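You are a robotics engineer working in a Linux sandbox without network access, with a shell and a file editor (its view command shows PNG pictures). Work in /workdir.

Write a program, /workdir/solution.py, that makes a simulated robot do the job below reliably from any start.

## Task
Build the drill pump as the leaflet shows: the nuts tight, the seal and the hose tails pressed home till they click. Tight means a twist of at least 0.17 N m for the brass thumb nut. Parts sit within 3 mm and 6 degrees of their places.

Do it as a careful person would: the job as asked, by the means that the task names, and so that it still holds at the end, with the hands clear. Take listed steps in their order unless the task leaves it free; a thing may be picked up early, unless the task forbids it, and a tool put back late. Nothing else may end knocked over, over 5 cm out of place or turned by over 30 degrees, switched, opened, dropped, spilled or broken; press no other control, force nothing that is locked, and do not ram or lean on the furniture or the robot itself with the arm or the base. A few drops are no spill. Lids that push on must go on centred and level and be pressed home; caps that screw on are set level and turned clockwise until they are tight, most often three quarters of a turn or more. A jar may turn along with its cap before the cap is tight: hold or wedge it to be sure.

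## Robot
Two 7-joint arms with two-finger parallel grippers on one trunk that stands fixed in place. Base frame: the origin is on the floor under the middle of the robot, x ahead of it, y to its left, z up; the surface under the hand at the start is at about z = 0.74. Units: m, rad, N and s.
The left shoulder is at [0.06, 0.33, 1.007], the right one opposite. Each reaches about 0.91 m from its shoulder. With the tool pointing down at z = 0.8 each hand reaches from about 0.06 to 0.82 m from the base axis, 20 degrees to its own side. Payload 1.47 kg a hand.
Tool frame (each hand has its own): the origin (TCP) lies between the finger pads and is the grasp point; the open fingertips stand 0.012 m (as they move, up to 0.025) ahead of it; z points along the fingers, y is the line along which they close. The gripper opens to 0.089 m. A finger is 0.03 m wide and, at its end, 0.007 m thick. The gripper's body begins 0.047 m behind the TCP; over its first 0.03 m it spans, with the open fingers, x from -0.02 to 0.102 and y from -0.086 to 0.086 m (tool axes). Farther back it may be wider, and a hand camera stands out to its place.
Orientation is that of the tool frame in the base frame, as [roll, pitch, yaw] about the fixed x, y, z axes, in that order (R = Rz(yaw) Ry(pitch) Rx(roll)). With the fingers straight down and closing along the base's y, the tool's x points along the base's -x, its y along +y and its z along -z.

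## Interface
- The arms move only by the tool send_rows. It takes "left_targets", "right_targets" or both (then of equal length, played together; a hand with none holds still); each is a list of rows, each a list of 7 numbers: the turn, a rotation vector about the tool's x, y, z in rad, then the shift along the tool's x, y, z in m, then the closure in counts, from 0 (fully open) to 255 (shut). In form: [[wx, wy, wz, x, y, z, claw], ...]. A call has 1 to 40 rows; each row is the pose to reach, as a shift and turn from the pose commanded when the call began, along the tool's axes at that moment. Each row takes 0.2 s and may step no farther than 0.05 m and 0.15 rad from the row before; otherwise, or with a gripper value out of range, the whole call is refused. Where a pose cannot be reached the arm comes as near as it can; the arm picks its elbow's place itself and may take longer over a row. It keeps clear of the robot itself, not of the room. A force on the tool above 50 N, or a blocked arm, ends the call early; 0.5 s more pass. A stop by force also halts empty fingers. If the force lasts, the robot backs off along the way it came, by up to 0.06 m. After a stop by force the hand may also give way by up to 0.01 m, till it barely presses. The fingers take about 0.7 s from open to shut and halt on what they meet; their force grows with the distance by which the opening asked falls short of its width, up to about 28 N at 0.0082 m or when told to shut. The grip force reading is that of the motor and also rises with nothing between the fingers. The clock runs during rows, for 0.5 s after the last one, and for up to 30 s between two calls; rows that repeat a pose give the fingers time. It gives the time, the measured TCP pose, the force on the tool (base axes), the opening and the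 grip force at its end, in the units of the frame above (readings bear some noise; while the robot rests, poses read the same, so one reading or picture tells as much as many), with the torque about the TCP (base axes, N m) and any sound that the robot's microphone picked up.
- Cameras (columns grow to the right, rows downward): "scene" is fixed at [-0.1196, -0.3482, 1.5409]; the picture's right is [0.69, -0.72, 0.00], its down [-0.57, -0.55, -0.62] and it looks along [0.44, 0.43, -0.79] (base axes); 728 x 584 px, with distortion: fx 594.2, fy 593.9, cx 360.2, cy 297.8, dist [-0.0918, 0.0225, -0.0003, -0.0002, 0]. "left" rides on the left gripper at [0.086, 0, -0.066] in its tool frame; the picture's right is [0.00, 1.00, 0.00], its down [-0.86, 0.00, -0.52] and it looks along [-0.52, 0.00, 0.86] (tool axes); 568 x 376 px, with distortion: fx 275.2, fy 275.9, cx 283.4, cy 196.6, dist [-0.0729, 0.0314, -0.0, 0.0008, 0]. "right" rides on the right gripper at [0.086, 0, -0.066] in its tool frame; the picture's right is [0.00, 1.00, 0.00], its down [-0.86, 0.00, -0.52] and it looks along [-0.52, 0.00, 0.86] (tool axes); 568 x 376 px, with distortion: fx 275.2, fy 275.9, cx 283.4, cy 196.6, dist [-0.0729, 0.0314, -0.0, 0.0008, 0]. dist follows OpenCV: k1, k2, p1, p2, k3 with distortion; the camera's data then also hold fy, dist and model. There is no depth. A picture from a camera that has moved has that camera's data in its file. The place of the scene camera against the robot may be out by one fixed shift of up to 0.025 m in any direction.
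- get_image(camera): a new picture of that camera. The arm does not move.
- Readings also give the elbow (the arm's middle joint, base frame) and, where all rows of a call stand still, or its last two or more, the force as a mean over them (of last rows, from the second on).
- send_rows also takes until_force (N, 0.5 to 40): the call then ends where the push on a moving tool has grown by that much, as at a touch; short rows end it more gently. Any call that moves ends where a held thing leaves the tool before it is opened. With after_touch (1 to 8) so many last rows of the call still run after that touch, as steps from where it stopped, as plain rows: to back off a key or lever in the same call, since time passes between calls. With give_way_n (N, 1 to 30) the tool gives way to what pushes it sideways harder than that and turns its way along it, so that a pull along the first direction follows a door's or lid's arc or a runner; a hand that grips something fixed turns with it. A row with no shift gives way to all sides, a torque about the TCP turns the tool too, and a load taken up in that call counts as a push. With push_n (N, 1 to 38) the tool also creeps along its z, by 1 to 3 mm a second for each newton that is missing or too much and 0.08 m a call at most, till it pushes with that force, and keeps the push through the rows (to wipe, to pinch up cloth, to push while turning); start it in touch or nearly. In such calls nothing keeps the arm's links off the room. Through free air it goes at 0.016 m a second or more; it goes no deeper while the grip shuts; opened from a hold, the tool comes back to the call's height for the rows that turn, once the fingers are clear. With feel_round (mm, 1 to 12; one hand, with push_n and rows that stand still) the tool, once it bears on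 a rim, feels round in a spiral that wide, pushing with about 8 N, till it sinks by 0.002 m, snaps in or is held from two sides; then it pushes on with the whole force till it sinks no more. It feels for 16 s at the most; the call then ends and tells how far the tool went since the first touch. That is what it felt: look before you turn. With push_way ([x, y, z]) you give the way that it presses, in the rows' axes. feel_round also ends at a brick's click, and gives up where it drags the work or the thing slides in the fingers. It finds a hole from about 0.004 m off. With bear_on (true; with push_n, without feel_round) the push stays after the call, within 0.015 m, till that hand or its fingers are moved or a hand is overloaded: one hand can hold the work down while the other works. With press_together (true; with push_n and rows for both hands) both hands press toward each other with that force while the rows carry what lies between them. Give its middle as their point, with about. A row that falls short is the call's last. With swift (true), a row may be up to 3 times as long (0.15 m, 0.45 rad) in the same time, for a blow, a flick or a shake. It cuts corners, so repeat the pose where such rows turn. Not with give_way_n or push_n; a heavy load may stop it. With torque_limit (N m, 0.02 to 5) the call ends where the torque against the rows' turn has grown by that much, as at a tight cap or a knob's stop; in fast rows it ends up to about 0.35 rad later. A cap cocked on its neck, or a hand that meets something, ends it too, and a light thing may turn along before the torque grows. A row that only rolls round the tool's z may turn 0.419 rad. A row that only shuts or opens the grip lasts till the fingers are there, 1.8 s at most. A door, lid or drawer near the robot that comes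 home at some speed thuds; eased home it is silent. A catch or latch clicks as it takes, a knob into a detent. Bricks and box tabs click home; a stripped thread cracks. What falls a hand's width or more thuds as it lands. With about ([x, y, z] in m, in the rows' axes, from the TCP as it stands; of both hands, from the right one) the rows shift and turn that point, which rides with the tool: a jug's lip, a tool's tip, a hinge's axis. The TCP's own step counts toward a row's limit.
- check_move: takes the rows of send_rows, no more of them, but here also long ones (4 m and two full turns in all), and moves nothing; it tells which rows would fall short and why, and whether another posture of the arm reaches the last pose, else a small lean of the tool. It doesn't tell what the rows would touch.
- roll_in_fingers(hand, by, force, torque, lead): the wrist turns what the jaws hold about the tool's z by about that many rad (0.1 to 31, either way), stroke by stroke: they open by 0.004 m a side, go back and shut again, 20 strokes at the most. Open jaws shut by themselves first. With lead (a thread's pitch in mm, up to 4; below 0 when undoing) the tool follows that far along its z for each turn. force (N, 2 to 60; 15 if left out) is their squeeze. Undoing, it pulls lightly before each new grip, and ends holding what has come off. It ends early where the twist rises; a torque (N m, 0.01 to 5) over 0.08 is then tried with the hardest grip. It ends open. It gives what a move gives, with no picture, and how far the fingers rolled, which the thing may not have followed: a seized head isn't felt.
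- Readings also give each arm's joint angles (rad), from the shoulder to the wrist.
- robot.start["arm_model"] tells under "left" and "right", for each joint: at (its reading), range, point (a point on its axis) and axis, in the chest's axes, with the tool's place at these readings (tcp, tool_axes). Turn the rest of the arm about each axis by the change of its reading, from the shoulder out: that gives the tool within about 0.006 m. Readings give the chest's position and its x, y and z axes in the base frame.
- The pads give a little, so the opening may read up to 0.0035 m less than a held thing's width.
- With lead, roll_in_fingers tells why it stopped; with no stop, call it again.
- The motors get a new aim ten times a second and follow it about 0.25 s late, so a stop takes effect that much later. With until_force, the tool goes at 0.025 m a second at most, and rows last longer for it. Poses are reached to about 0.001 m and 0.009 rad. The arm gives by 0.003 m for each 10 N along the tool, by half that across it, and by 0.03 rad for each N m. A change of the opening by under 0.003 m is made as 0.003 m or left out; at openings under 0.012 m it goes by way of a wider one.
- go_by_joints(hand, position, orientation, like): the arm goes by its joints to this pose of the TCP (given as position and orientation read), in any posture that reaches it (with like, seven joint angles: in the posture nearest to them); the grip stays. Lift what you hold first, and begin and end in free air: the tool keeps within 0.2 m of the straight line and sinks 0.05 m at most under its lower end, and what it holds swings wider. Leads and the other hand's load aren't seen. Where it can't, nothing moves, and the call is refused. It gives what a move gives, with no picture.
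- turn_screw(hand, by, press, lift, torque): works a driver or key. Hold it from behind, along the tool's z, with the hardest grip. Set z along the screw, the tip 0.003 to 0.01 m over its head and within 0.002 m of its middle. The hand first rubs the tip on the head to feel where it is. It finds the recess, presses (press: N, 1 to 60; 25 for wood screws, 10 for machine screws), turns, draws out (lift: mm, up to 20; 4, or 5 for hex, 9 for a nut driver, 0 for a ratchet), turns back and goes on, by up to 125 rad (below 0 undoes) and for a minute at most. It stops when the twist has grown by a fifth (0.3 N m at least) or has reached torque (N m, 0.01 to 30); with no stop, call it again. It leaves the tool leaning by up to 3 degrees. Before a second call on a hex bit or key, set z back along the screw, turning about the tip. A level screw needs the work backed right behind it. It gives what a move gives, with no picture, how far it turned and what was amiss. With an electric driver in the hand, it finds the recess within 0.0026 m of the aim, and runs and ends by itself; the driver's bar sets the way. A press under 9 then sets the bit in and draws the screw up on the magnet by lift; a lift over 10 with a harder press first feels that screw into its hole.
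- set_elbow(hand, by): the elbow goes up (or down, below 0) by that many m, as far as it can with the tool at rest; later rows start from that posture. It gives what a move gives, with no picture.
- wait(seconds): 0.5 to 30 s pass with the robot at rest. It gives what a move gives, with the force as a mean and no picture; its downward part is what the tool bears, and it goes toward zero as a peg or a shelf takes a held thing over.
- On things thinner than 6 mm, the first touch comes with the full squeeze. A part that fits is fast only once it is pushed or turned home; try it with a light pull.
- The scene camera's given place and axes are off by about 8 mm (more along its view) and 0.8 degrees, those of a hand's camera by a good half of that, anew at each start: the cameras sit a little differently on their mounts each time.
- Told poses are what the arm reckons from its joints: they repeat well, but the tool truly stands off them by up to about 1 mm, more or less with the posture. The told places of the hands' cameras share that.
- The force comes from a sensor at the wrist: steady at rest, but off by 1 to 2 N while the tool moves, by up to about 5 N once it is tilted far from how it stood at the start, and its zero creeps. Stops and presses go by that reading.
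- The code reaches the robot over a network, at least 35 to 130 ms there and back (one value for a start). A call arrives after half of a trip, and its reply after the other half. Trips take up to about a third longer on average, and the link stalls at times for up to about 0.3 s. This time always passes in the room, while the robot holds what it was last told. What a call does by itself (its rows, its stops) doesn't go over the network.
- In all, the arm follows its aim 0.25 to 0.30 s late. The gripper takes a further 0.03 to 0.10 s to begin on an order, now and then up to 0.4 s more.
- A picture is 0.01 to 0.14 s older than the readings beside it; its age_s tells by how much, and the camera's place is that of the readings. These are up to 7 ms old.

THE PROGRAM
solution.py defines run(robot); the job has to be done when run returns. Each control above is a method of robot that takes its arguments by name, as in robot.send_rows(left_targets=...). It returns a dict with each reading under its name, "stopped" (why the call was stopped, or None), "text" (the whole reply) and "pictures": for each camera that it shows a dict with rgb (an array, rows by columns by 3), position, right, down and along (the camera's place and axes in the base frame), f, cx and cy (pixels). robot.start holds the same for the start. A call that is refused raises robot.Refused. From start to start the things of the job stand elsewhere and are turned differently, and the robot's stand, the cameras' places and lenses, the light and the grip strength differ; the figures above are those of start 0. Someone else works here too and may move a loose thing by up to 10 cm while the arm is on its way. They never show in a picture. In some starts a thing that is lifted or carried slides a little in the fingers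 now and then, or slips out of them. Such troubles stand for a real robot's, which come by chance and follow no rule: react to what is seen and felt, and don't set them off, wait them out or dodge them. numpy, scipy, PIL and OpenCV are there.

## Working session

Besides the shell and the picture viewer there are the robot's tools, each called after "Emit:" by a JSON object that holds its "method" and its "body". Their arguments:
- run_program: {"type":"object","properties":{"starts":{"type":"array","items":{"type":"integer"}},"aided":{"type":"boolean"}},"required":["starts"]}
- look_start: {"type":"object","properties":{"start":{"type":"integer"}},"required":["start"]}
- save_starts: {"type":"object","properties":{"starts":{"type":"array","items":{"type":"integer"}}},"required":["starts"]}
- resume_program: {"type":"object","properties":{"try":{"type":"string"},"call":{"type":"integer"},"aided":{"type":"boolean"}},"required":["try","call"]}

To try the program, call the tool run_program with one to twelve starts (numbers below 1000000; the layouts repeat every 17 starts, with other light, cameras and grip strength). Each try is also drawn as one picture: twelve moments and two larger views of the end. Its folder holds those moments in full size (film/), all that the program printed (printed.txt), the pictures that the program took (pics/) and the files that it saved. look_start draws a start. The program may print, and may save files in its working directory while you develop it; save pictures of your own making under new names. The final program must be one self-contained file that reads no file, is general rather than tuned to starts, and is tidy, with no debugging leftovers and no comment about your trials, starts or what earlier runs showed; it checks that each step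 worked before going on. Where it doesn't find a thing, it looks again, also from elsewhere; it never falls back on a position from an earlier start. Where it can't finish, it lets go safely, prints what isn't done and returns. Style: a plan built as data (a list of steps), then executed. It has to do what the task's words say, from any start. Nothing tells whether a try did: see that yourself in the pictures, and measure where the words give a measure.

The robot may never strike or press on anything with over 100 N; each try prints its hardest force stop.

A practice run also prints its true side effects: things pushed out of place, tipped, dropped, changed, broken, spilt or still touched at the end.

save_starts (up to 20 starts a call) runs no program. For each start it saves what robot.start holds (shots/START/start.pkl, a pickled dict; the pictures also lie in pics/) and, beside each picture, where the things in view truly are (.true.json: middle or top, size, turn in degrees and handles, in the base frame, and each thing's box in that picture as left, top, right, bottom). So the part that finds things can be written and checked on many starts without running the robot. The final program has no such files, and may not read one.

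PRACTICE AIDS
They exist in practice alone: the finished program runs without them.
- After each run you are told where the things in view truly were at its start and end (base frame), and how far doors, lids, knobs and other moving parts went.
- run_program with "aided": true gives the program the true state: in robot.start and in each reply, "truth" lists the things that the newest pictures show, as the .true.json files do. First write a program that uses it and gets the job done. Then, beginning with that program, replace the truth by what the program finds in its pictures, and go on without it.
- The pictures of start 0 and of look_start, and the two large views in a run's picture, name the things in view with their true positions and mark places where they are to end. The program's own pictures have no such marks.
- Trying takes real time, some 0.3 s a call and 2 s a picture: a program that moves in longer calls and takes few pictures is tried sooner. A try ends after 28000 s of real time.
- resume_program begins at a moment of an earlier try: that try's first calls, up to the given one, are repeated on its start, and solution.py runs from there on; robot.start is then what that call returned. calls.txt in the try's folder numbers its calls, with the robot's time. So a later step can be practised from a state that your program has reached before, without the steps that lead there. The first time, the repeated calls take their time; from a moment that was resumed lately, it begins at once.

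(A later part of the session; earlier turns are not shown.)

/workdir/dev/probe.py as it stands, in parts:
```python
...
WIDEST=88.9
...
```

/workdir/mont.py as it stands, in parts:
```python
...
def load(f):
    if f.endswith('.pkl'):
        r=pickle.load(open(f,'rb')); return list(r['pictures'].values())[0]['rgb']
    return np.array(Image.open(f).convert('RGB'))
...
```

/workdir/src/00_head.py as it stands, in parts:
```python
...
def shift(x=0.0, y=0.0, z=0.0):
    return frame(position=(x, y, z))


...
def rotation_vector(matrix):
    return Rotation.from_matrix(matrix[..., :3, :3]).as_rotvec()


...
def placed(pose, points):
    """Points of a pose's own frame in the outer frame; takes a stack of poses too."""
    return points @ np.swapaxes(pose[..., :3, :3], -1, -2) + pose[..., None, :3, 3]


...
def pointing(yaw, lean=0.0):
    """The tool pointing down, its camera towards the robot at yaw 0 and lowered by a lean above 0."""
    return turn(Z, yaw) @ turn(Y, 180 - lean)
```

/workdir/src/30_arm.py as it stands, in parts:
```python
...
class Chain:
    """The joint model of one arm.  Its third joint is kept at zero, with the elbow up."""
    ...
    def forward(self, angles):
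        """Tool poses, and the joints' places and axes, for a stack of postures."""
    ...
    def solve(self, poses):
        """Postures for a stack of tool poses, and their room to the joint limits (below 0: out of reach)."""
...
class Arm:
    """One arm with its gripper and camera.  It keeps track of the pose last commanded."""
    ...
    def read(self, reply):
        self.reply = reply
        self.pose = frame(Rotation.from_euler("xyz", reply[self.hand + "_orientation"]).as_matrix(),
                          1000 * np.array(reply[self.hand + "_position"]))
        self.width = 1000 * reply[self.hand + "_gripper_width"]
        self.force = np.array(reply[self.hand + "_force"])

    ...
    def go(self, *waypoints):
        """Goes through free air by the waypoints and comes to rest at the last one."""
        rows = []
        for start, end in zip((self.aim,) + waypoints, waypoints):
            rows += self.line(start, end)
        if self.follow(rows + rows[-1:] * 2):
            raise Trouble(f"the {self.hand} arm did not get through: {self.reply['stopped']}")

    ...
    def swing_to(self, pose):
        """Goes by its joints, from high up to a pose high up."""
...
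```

Emit:
{"method": "run_program", "body": {"starts": [0,1,2,3]}}

```text
start 0: the program ran to its end; ended at 122 s after 441 calls; force stops 0; side effects: none; picture: runs/022_start0/film.png
truly, at the start (base frame, m): pump rotor middle [0.277, -0.025, 0.791], turned 117.0 degrees; pump vane middle [0.29, 0.27, 0.764], turned 0.0 degrees; pump vane middle [0.29, 0.225, 0.764], turned 0.0 degrees; pump vane middle [0.29, 0.18, 0.764], turned 0.0 degrees; pump vane middle [0.29, 0.135, 0.764], turned 0.0 degrees; pump gasket middle [0.477, -0.185, 0.763], turned -90.0 degrees; pump cover middle [0.541, 0.209, 0.763], turned 65.0 degrees; brass thumb nut middle [0.54, -0.031, 0.761], turned 85.0 degrees; brass thumb nut middle [0.581, 0.014, 0.751], turned 97.0 degrees; brass thumb nut middle [0.209, -0.246, 0.751], turned 98.0 degrees; shaft seal middle [0.554, 0.09, 0.758], turned 69.0 degrees; hose tail middle [0.541, -0.075, 0.764], turned 17.0 degrees; hose tail middle [0.298, -0.172, 0.764], turned -110.0 degrees; pump body middle [0.426, 0.02, 0.784], turned -90.0 degrees; pump parts board middle [0.39, 0.02, 0.753], turned -90.0 degrees; chalk reel middle [0.495, -0.366, 0.794], turned -78.0 degrees
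truly, at the end (base frame, m): pump rotor middle [0.277, -0.025, 0.791], turned 117.0 degrees; pump vane middle [0.29, 0.27, 0.764], turned 0.0 degrees; pump gasket middle [0.477, -0.185, 0.763], turned -90.0 degrees; pump cover middle [0.541, 0.209, 0.763], turned 65.0 degrees; brass thumb nut middle [0.54, -0.031, 0.761], turned 85.0 degrees; brass thumb nut middle [0.581, 0.014, 0.751], turned 97.0 degrees; brass thumb nut middle [0.209, -0.246, 0.751], turned 98.0 degrees; shaft seal middle [0.554, 0.09, 0.758], turned 69.0 degrees; hose tail middle [0.541, -0.075, 0.764], turned 17.0 degrees; hose tail middle [0.298, -0.172, 0.764], turned -110.0 degrees; earplug box middle [0.375, -0.365, 0.791], turned -98.0 degrees; pump body middle [0.426, 0.02, 0.784], turned -90.0 degrees; pump parts board middle [0.39, 0.02, 0.753], turned -90.0 degrees; chalk reel middle [0.495, -0.366, 0.794], turned -78.0 degrees; folded blue work t-shirt middle [0.404, -0.449, 0.769], turned -89.0 degrees; folded blue work t-shirt middle [0.421, -0.444, 0.749], turned -91.0 degrees
left 407

start 1: the program ran to its end; ended at 153 s after 703 calls; force stops 0; side effects: none; picture: runs/022_start1/film.png
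truly, at the start (base frame, m): pump rotor middle [0.302, 0.107, 0.779], turned 17.0 degrees; pump vane middle [0.39, 0.32, 0.764], turned 0.0 degrees; pump vane middle [0.39, 0.275, 0.764], turned 0.0 degrees; pump vane middle [0.39, 0.23, 0.764], turned 0.0 degrees; pump vane middle [0.39, 0.185, 0.764], turned 0.0 degrees; pump gasket middle [0.577, -0.135, 0.763], turned -90.0 degrees; pump cover middle [0.625, 0.253, 0.763], turned -88.0 degrees; brass thumb nut middle [0.406, -0.169, 0.761], turned -110.0 degrees; brass thumb nut middle [0.67, -0.054, 0.751], turned 92.0 degrees; brass thumb nut middle [0.31, -0.157, 0.751], turned 87.0 degrees; shaft seal middle [0.664, 0.147, 0.754], turned -168.0 degrees; hose tail middle [0.334, -0.13, 0.764], turned -76.0 degrees; hose tail middle [0.304, -0.085, 0.752], turned -144.0 degrees; pump body middle [0.526, 0.07, 0.784], turned -90.0 degrees; pump parts board middle [0.49, 0.07, 0.753], turned -90.0 degrees; blue work t-shirt middle [0.549, 0.507, 0.79], its own corners (two of the hem, then the upper outer ends) [[0.506, 0.408, 0.746], [0.524, 0.44, 0.745], [0.589, 0.41, 0.774], [0.574, 0.41, 0.748]], the middle of its top edge [0.57, 0.566, 0.822], 12% lying open
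truly, at the end (base frame, m): pump rotor middle [0.302, 0.107, 0.779], turned 17.0 degrees; pump vane middle [0.39, 0.32, 0.764], turned 0.0 degrees; pump vane middle [0.39, 0.275, 0.764], turned 0.0 degrees; pump vane middle [0.39, 0.23, 0.764], turned 0.0 degrees; pump vane middle [0.39, 0.185, 0.764], turned 0.0 degrees; pump gasket middle [0.577, -0.135, 0.763], turned -90.0 degrees; pump cover middle [0.625, 0.253, 0.763], turned -88.0 degrees; brass thumb nut middle [0.406, -0.169, 0.761], turned -110.0 degrees; brass thumb nut middle [0.67, -0.054, 0.751], turned 92.0 degrees; brass thumb nut middle [0.31, -0.157, 0.751], turned 87.0 degrees; shaft seal middle [0.664, 0.147, 0.754], turned -168.0 degrees; hose tail middle [0.334, -0.13, 0.764], turned -76.0 degrees; hose tail middle [0.304, -0.085, 0.752], turned -144.0 degrees; pump parts board middle [0.49, 0.07, 0.753], turned -90.0 degrees; pump body middle [0.526, 0.07, 0.784], turned -90.0 degrees; folded blue work t-shirt middle [0.504, -0.399, 0.769], turned -89.0 degrees
left 657

start 2: the program ran to its end; ended at 122 s after 619 calls; force stops 0; side effects: none; picture: runs/022_start2/film.png
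truly, at the start (base frame, m): pump rotor middle [0.439, 0.344, 0.791], turned 119.0 degrees; pump vane middle [0.29, 0.32, 0.764], turned 0.0 degrees; pump vane middle [0.29, 0.275, 0.764], turned 0.0 degrees; pump vane middle [0.29, 0.23, 0.764], turned 0.0 degrees; pump vane middle [0.29, 0.185, 0.764], turned 0.0 degrees; pump gasket middle [0.477, -0.135, 0.763], turned -90.0 degrees; pump cover middle [0.507, 0.231, 0.763], turned -94.0 degrees; brass thumb nut middle [0.208, -0.137, 0.751], turned -91.0 degrees; brass thumb nut middle [0.252, 0.135, 0.761], turned -30.0 degrees; brass thumb nut middle [0.247, 0.01, 0.761], turned -37.0 degrees; shaft seal middle [0.338, 0.334, 0.758], turned -77.0 degrees; hose tail middle [0.321, -0.192, 0.764], turned 75.0 degrees; hose tail middle [0.408, -0.055, 0.764], turned -99.0 degrees; blue work t-shirt middle [0.449, 0.506, 0.79], its own corners (two of the hem, then the upper outer ends) [[0.406, 0.408, 0.746], [0.425, 0.44, 0.745], [0.489, 0.41, 0.774], [0.474, 0.41, 0.748]], the middle of its top edge [0.47, 0.565, 0.822], 12% lying open; grey laundry tub middle [0.455, 0.51, 0.782], turned -90.0 degrees; pump body middle [0.426, 0.07, 0.784], turned -90.0 degrees
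truly, at the end (base frame, m): pump rotor middle [0.439, 0.344, 0.791], turned 119.0 degrees; pump vane middle [0.29, 0.32, 0.764], turned 0.0 degrees; pump vane middle [0.29, 0.275, 0.764], turned 0.0 degrees; pump vane middle [0.29, 0.23, 0.764], turned 0.0 degrees; pump vane middle [0.29, 0.185, 0.764], turned 0.0 degrees; pump gasket middle [0.477, -0.135, 0.763], turned -90.0 degrees; pump cover middle [0.507, 0.231, 0.763], turned -94.0 degrees; brass thumb nut middle [0.208, -0.137, 0.751], turned -91.0 degrees; brass thumb nut middle [0.252, 0.135, 0.761], turned -30.0 degrees; brass thumb nut middle [0.247, 0.01, 0.761], turned -37.0 degrees; shaft seal middle [0.338, 0.334, 0.758], turned -77.0 degrees; hose tail middle [0.321, -0.192, 0.764], turned 75.0 degrees; hose tail middle [0.408, -0.055, 0.764], turned -99.0 degrees; pump body middle [0.426, 0.07, 0.784], turned -90.0 degrees; pump parts board middle [0.39, 0.07, 0.753], turned -90.0 degrees; blue work t-shirt middle [0.449, 0.506, 0.79], its own corners (two of the hem, then the upper outer ends) [[0.406, 0.408, 0.746], [0.425, 0.44, 0.745], [0.489, 0.41, 0.774], [0.474, 0.41, 0.748]], the middle of its top edge [0.47, 0.565, 0.822], 12% lying open
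right 573

start 3: the program ran to its end; ended at 143 s after 624 calls; force stops 0; side effects: none; picture: runs/022_start3/film.png
truly, at the start (base frame, m): pump rotor middle [0.332, 0.133, 0.791], turned 8.0 degrees; pump vane middle [0.39, 0.17, 0.764], turned 0.0 degrees; pump vane middle [0.39, 0.125, 0.764], turned 0.0 degrees; pump vane middle [0.39, 0.08, 0.764], turned 0.0 degrees; pump vane middle [0.39, 0.035, 0.764], turned 0.0 degrees; pump gasket middle [0.577, -0.285, 0.763], turned -90.0 degrees; pump cover middle [0.632, 0.129, 0.763], turned 130.0 degrees; brass thumb nut middle [0.613, -0.05, 0.761], turned 114.0 degrees; brass thumb nut middle [0.327, -0.24, 0.761], turned -120.0 degrees; brass thumb nut middle [0.327, -0.305, 0.761], turned -3.0 degrees; shaft seal middle [0.449, 0.202, 0.758], turned -30.0 degrees; hose tail middle [0.388, -0.085, 0.765], turned -22.0 degrees; hose tail middle [0.717, -0.243, 0.752], turned 14.0 degrees; pump body middle [0.526, -0.08, 0.784], turned -90.0 degrees; pump parts board middle [0.49, -0.08, 0.753], turned -90.0 degrees; earplug box middle [0.475, -0.465, 0.791], turned -98.0 degrees
truly, at the end (base frame, m): pump rotor middle [0.332, 0.133, 0.791], turned 8.0 degrees; pump vane middle [0.39, 0.17, 0.764], turned 0.0 degrees; pump vane middle [0.39, 0.125, 0.764], turned 0.0 degrees; pump vane middle [0.39, 0.08, 0.764], turned 0.0 degrees; pump vane middle [0.39, 0.035, 0.764], turned 0.0 degrees; pump gasket middle [0.577, -0.285, 0.763], turned -90.0 degrees; pump cover middle [0.632, 0.129, 0.763], turned 130.0 degrees; brass thumb nut middle [0.613, -0.05, 0.761], turned 114.0 degrees; brass thumb nut middle [0.327, -0.24, 0.761], turned -120.0 degrees; brass thumb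 nut middle [0.327, -0.305, 0.761], turned -3.0 degrees; shaft seal middle [0.449, 0.202, 0.758], turned -30.0 degrees; hose tail middle [0.388, -0.085, 0.765], turned -22.0 degrees; hose tail middle [0.717, -0.243, 0.752], turned 14.0 degrees; blue work t-shirt middle [0.549, 0.357, 0.79], its own corners (two of the hem, then the upper outer ends) [[0.506, 0.258, 0.746], [0.524, 0.29, 0.745], [0.589, 0.26, 0.774], [0.574, 0.26, 0.748]], the middle of its top edge [0.57, 0.416, 0.822], 12% lying open; grey laundry tub middle [0.555, 0.36, 0.782], turned -90.0 degrees; pump parts board middle [0.49, -0.08, 0.753], turned -90.0 degrees
right 579
```

```bash
cd /workdir && cat > dev/t_probe.py <<'E'
import pickle,numpy as np,re,collections
D=sum([pickle.load(open(f'runs/022_start{k}/probe.pkl','rb')) for k in range(4)],[])
def code(d):
    t=d['text']
    if 'every row is in reach' in t: return '.'
    why='b' if "robot's body" in t else 'o' if 'other arm' in t else 'j' if 'joint' in t else 's' if 'itself' in t else 'x'
    return why if 'another posture of the arm reaches' in t else why.upper()
C=collections.Counter(re.sub(r'[-\d.]+','#',d['text']) for d in D)
for k,v in C.most_common(12): print(v,k[:260])
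T={(d['hand'],d['x'],d['y'],d['lean'],d['yaw']):code(d) for d in D}
for h in('left','right'):
  for y in sorted({d['y'] for d in D if d['hand']==h}):
    for x in (205,235,275):
        print(h[0],str(y).rjust(4),x,' | '.join(''.join(T.get((h,x,y,l,a),' ') for a in range(0,360,30)) for l in(-45,-30,0,30,45)))
E
python3 dev/t_probe.py
```

```text
1913 every row is in reach
141 left hand would fall short: row # (row #: the arm would meet the other arm; short by # m and # rad; no clear posture reaches the last pose from here; it does with the tool turned by [#, #, #] rad about the base axes)
106 right hand would fall short: row # (row #: the arm would meet the other arm; short by # m and # rad; no clear posture reaches the last pose from here; it does with the tool turned by [#, #, #] rad about the base axes)
24 left hand would fall short: row # (row #: the arm would meet the other arm; short by # m and # rad; no clear posture reaches the last pose from here)
17 right hand would fall short: row # (row #: the arm would meet the other arm; short by # m and # rad; no clear posture reaches the last pose from here)
6 left hand would fall short: row # (row #: the arm would meet the other arm; short by # m and # rad; another posture of the arm reaches the last pose)
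6 right hand would fall short: row # (row #: the arm would meet the other arm; short by # m and # rad; another posture of the arm reaches the last pose)
1 left hand would fall short: row # (row #: the arm would meet the robot's body; short by # m and # rad; no clear posture reaches the last pose from here; it does with the tool turned by [#, #, #] rad about the base axes)
1 right hand would fall short: row # (row #: the arm would meet the robot's body; short by # m and # rad; another posture of the arm reaches the last pose)
1 right hand would fall short: row # (row #: the arm would meet the robot's body; short by # m and # rad; no clear posture reaches the last pose from here; it does with the tool turned by [#, #, #] rad about the base axes)
l -300 205 ....BOOO     | ....OOOO     | OOOOOOOOOO O | OO    .... O | OO    .... O
l -300 235  ....OOO     | .....OOO     | O......... . | OO    .... O | OO     ... O
l -300 275  ....OOO     | .....OOO     | .......... . | OO    .... O | OO     ... O
l -250 205 .....OOO     | .....oOOO  . | OOOOOOOOOO O | OOO  ..... o | OO    .... O
l -250 235 ......OO     | .....OOOO  . | .......... . | OOO  ..... O | OO    .... .
l -250 275 ......OO     | ......OOO  . | .......... . | OOO  ..... . | OO    .... .
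l -200 205 ......OOO  . | ......OOOO . | .......... . | OOOO...... . | OOO  ..... .
l -200 235 ......OOO  . | ......OOOo . | .......... . | OOO....... . | OOO  ..... .
l -200 275 ......oOO    | .... .OOO. . | .......... . | OOO....... . | OOO   .... .
l -150 205 .......OOO . | .......OOO . | .......... . | .OOO...... . | .OOO...... .
l -150 235 .......OOo . | .......OO. . | .......... . | .OO....... . | .OO....... .
l -150 275 .......OO. . | .......OO. . | .......... . | .OO....... . | .OO....... .
l  -80 205 ........Oo . | ........O. . | .......... . | ..O....... . | ..O....... .
l  -80 235 ........O. . | .......... . | .......... . | .......... . | ..O....... .
l  -80 275 .......... . | .......... . | .......... . | .......... . | .......... .
l    0 205 .......... . | .......... . | .......... . | .......... . | .......... .
l    0 235 .......... . | .......... . | .......... . | .......... . | .......... .
l    0 275 .......... . | .......... . | .......... . | .......... . | .......... .
l   80 205 .... ..... . | .... ..... . | .......... . | .......... . | .......... .
l   80 235 .... ..... . | .... ..... . | .......... . | .......... . | .......... .
l   80 275 ..........   | .......... . | ............ | .......... . | ............
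r -200 205 .  ...    .. | .  ..     .. |              |     .......  |     ........
r -200 235 .  ...   ... | . ....    .. |              |     ........ |    .........
r -200 275 . ....   ... | . ..... .... | . .......... | . b......... |    .........
r -150 205 .  ....   .. | .  ...    .. | . .......... |     ........ | .   ........
r -150 235 .  ....  ... | .  ....  ... | . .......... | .  ......... | .  .........
r -150 275 .  .... .... | . ..... .... | . .......... | . .......... | . ..........
r  -80 205 .. ..... ... | .. ..... ... | .. ......... | .. ......... | .. .........
r  -80 235 .. ..... ... | .. ..... ... | .. ......... | .. ......... | .. .........
r  -80 275 .  ......... | .. ......... | ............ | .. ......... | ............
r    0 205 .. ......... | .. ......... | .. ......... | .. ......... | .. .........
r    0 235 .. ......... | .. ......... | .. ......... | .. ......... | .. .........
r    0 275 .. ......... | .. ......... | .. ......... | .. ......... | .. .........
r   80 205 .. oO....... | .. .O....... | .. ......... | .. .......O. | .. .......O.
r   80 235 .. .O....... | .. ......... | .. ......... | .. ......... | .. .......O.
r   80 275 .. ......... | .. ......... | .. ......... | .. ......... | .. .........
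r  160 205 .. OOO...... | .. OOO...... | .. ......... | .. ......OOO | .. ......OOO
r  160 235 .. oOO...... | .. .OO...... | .. ......... | .. .......OO | .. .......OO
r  160 275 .. .OO...... | .. .OO...... | .. ......... | .. .......OO | .. ..... .OO
r  240 205 .    OO..... | .. OOOOo.... | OO OOOOOOOOO | Oo ......OOO | O. ....    O
r  240 235 .    OO..... | .. OOOOo.... | .. ......... | Oo ......OOO | O. ....    O
r  240 275 .    OO..... | ..  OOO..... | .. ......... | O. .....  OO | O. ....    O
r  320 205       OOO... | .    OOOO... | OO OOOOOOOOB | OO ....    O | OO ...      
r  320 235       OO.... | .    OOOO... | O. ......... | OO ....    O | OO ...      
r  320 275       OO.... |      OOO.... | .. ......... | OO ...     O | OO ...      
```

```bash
cd /workdir && cat > dev/t_probe2.py <<'E'
import pickle
exec(open('src/00_head.py').read()); WIDEST=88.9; exec(open('src/30_arm.py').read())
D=sum([pickle.load(open(f'runs/022_start{k}/probe.pkl','rb')) for k in range(4)],[])
st=pickle.load(open('shots/0/start.pkl','rb'))
import cv2
img=np.full((700,1400,3),255,np.uint8)
for i,h in enumerate(('left','right')):
    c=Chain(st,h); o=Chain(st,'right' if h=='left' else 'left'); d=[x for x in D if x['hand']==h]
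    q=np.array([x['q'] for x in d]); T,P,A=c.forward(q); ok=np.array(['every row' in x['text'] for x in d])
    for name,pt in (('j6',P[:,5]),('j7',P[:,6]),('tcp',T[:,:3,3]),('mid',(P[:,5]+P[:,6])/2),('up',P[:,6]-97*T[:,:3,2]),('cam',placed(T,np.array([[87,0,-79.]]))[:,0])):
        r=norm((pt-o.shoulder)[:,:2],axis=1); print(h,name,'min ok',np.round(np.sort(r[ok])[:3]),'max bad',np.round(np.sort(r[~ok])[-3:]), 'errors at best thr',min((((r<t)&ok).sum()+((r>=t)&~ok).sum(),t) for t in range(50,300,2)))
    pt=P[:,6]-97*T[:,:3,2]
    for p,k in zip(pt,ok):
        v=p-o.shoulder; cv2.circle(img,(int(350+700*i+v[0]),int(350-v[1])),2,(0,160,0) if k else (0,0,255),-1)
    cv2.circle(img,(350+700*i,350),65,(0,0,0),1)
    s=-1 if h=='left' else 1
    qq,_=o.solve((shift(250,560*s,1020)@pointing(-90*s))[None]); print(np.round(qq,2),np.round(o.forward(qq)[1][0]))
    print(np.round(placed(inv(T[0]),P[0])))
cv2.imwrite('v/a.png',img)
E
python3 dev/t_probe2.py
```

```text
left j6 min ok [168. 173. 184.] max bad [232. 232. 234.] errors at best thr (np.int64(42), 214)
left j7 min ok [157. 157. 167.] max bad [212. 214. 214.] errors at best thr (np.int64(35), 170)
left tcp min ok [148. 148. 148.] max bad [289. 305. 305.] errors at best thr (np.int64(158), 166)
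left mid min ok [178. 178. 178.] max bad [213. 220. 220.] errors at best thr (np.int64(27), 196)
left up min ok [162. 162. 163.] max bad [175. 178. 190.] errors at best thr (np.int64(13), 168)
left cam min ok [101. 106. 111.] max bad [314. 316. 325.] errors at best thr (np.int64(132), 134)
[[-0.88 -0.62  0.    2.44 -0.    1.32  0.69]] [[  60. -330. 1007.]
 [  60. -330. 1007.]
 [ -49. -198. 1245.]
 [ -22. -231. 1275.]
 [ 202. -501. 1267.]
 [ 202. -501. 1267.]
 [ 250. -560. 1170.]]
[[ 274.  630.  -68.]
 [ 274.  630.  -68.]
 [ 249.  382. -222.]
 [ 209.  367. -192.]
 [  45.   61. -247.]
 [  45.   61. -247.]
 [   0.    0. -150.]]
right j6 min ok [164. 173. 173.] max bad [241. 241. 585.] errors at best thr (np.int64(41), 208)
right j7 min ok [153. 153. 159.] max bad [214. 214. 621.] errors at best thr (np.int64(27), 174)
right tcp min ok [145. 145. 145.] max bad [305. 305. 572.] errors at best thr (np.int64(120), 172)
right mid min ok [172. 172. 172.] max bad [220. 220. 603.] errors at best thr (np.int64(28), 192)
right up min ok [162. 162. 163.] max bad [178. 178. 655.] errors at best thr (np.int64(16), 172)
right cam min ok [105. 110. 110.] max bad [311. 325. 649.] errors at best thr (np.int64(96), 138)
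[[-0.88 -0.62  0.    2.44  0.    1.32  0.69]] [[  60.  330. 1007.]
 [  60.  330. 1007.]
 [ -49.  198. 1245.]
 [ -22.  231. 1275.]
 [ 202.  501. 1267.]
 [ 202.  501. 1267.]
 [ 250.  560. 1170.]]
[[ 274. -130.  -69.]
 [ 274. -130.  -69.]
 [ 447. -110. -304.]
 [ 407.  -89. -332.]
 [  75.  -12. -247.]
 [  75.  -12. -247.]
 [   0.    0. -150.]]
```

View /workdir/v/a.png

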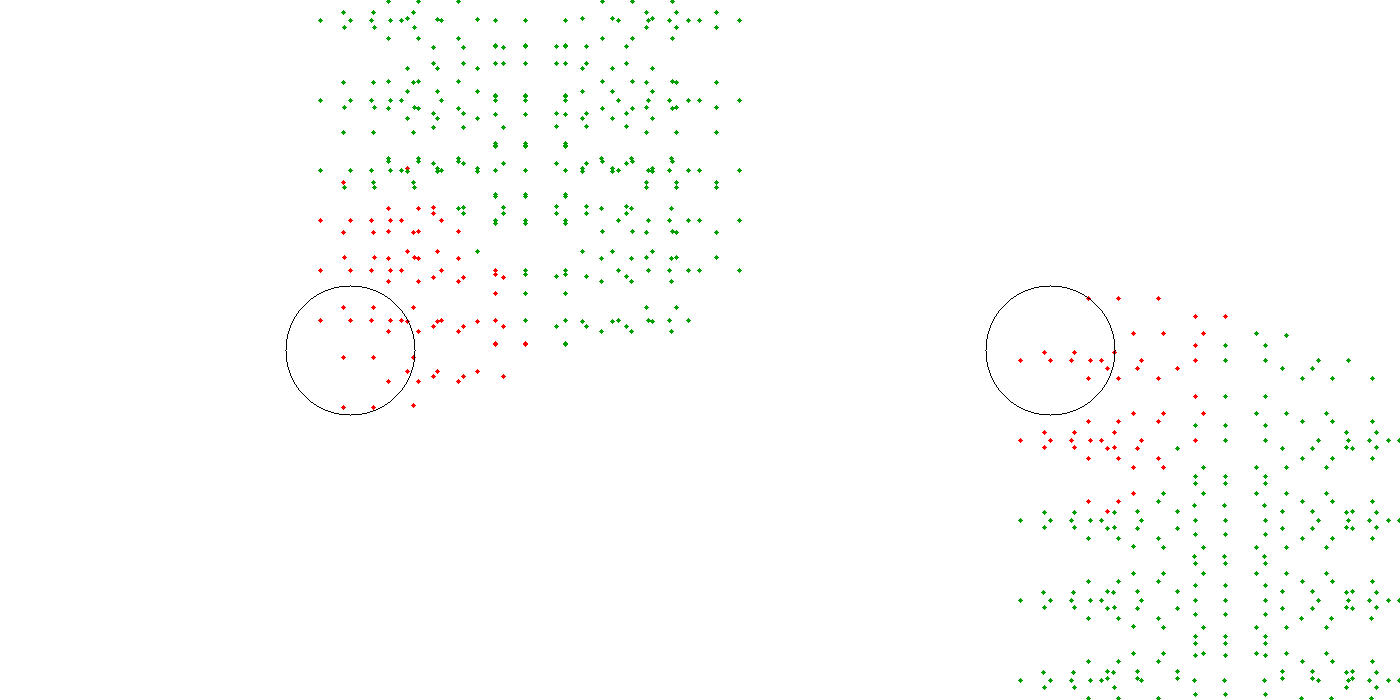

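```bash
cd /workdir && cat > dev/probe.py <<'E'
import pickle,re
WIDEST=88.9
def run(robot):
    arms={h:Arm(robot,h) for h in('left','right')}; a,o=arms['left'],arms['right']
    for park in ((250,-560,1020),(120,-760,1020),(330,-650,1020)):
      o.swing_to(shift(*park)@pointing(90)); print('park',park,o.reply['right_joint angles'])
      for yaw in (0,60,120,180,220):
        a.swing_to(shift(330,-150,960)@pointing(yaw)); line=''
        for lean in (0,30):
          for x,y in ((209,-157),(228,-180),(209,-250)):
            for z in (765,810,860,920):
              P=shift(x,y,z)@pointing(yaw,lean); S=inv(a.aim)@P
              t=robot.check_move(left_targets=[[*rotation_vector(S).tolist(),*(S[:3,3]/1000).tolist(),0]])['text']
              line+='.' if 'every row' in t else 'o' if 'other arm' in t else 'b' if 'body' in t else 'x'
            line+=' '
          line+='| '
        print(yaw,line)
    o.swing_to(shift(250,-560,1020)@pointing(90))
    a.swing_to(shift(300,-150,960)@pointing(58))
    for P in (shift(228,-180,858)@pointing(58),shift(228,-180,918)@pointing(58)):
        try: a.go(P)
        except Trouble: print(a.reply['text'])
E
cat src/00_head.py src/30_arm.py dev/probe.py > solution.py
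```

```text
(no output)
```

Emit:
{"method": "run_program", "body": {"starts": [12], "aided": true}}

```text
start 12: the program ran to its end; ended at 94 s after 382 calls; force stops 0; side effects: none; picture: runs/023_start12/film.png
truly, at the start (base frame, m): pump rotor middle [0.471, 0.209, 0.791], turned 71.0 degrees; pump vane middle [0.39, 0.22, 0.764], turned 0.0 degrees; pump vane middle [0.39, 0.175, 0.764], turned 0.0 degrees; pump vane middle [0.39, 0.13, 0.764], turned 0.0 degrees; pump vane middle [0.39, 0.085, 0.764], turned 0.0 degrees; pump gasket middle [0.577, -0.235, 0.763], turned -90.0 degrees; pump cover middle [0.654, 0.187, 0.764], turned 110.0 degrees; brass thumb nut middle [0.362, -0.085, 0.761], turned -45.0 degrees; brass thumb nut middle [0.328, -0.194, 0.761], turned -122.0 degrees; brass thumb nut middle [0.387, -0.147, 0.761], turned 178.0 degrees; shaft seal middle [0.411, 0.043, 0.758], turned -5.0 degrees; hose tail middle [0.395, -0.23, 0.764], turned -154.0 degrees; hose tail middle [0.308, -0.297, 0.754], turned -149.0 degrees; pump body middle [0.526, -0.03, 0.784], turned -90.0 degrees; pump parts board middle [0.49, -0.03, 0.753], turned -90.0 degrees; earplug box middle [0.475, -0.415, 0.791], turned -98.0 degrees
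truly, at the end (base frame, m): pump rotor middle [0.471, 0.209, 0.791], turned 71.0 degrees; pump vane middle [0.39, 0.22, 0.764], turned 0.0 degrees; pump vane middle [0.39, 0.175, 0.764], turned 0.0 degrees; pump vane middle [0.39, 0.13, 0.764], turned 0.0 degrees; pump vane middle [0.39, 0.085, 0.764], turned 0.0 degrees; pump gasket middle [0.577, -0.235, 0.763], turned -90.0 degrees; pump cover middle [0.654, 0.187, 0.764], turned 110.0 degrees; brass thumb nut middle [0.362, -0.085, 0.761], turned -45.0 degrees; brass thumb nut middle [0.328, -0.194, 0.761], turned -122.0 degrees; brass thumb nut middle [0.387, -0.147, 0.761], turned 178.0 degrees; shaft seal middle [0.411, 0.043, 0.758], turned -5.0 degrees; hose tail middle [0.395, -0.23, 0.764], turned -154.0 degrees; hose tail middle [0.308, -0.297, 0.754], turned -149.0 degrees; pump parts board middle [0.49, -0.03, 0.753], turned -90.0 degrees; pump body middle [0.526, -0.03, 0.784], turned -90.0 degrees; earplug box middle [0.475, -0.415, 0.791], turned -98.0 degrees
park (250, -560, 1020) [-0.859, -0.623, -0.016, 2.442, -0.012, 1.325, 0.703]
0 .... .... oooo | .ooo oooo oooo | 
60 ...o ...o oooo | oooo oooo oooo | 
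120 .... .... oooo | .... .... .xxo | 
180 .... .... oooo | .... .... .... | 
220 .... .... oooo | .... .... .... | 
park (120, -760, 1020) [-1.428, -0.145, -0.003, 2.044, -0.002, 1.244, 0.14]
0 .... .... .ooo | .... .... oooo | 
60 .... .... .ooo | oooo oooo oooo | 
120 .... .... .ooo | .... .... .xxo | 
180 .... .... .ooo | .... .... .... | 
220 .... .... .ooo | .... .... .... | 
park (330, -650, 1020) [-0.846, -0.197, -0.017, 2.1, -0.007, 1.243, 0.707]
0 .... .... oooo | .... .ooo oooo | 
60 ...o ...o oooo | oooo oooo oooo | 
120 .... .... oooo | .... .... .xxo | 
180 .... .... oooo | .... .... .... | 
220 .... .... oooo | .... .... .... | 
time_s: 94.4
left_position: [0.228, -0.1792, 0.8765]
left_orientation: [3.141, -0.001, -2.129]
left_force: [0.0, 0.2, 0.2]
left_torque: [-0.03, 0.0, 0.0]
left_gripper_width: 0.0888
left_gripper_force: 0.1
left_joint angles: [1.15, 0.318, 0.11, 1.908, -0.042, 0.918, -0.848]
left_elbow: [0.112, 0.199, 1.2689]
left hand out of reach, approached as far as the arm can: row 1 (row 1: the arm would meet the other arm; short by 0.011 m and 0.0 rad)
right_position: [0.2502, -0.5602, 1.0198]
right_orientation: [3.14, 0.0, -1.571]
right_force: [-0.3, -0.2, 0.1]
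right_torque: [0.04, -0.04, 0.0]
right_gripper_width: 0.0888
right_gripper_force: 0.1
right_joint angles: [-0.846, -0.623, -0.026, 2.442, -0.017, 1.325, 0.707]
right_elbow: [-0.0261, -0.2352, 1.2757]
left joints allow a turn about the tool's z of: [0.0, -4.363]
chest position: [0.0002, -0.0002, 1.007]
chest axes: [[1.0, 0.0, 0.0], [0.0, 1.0, 0.0], [0.0, 0.0, 1.0]]
```

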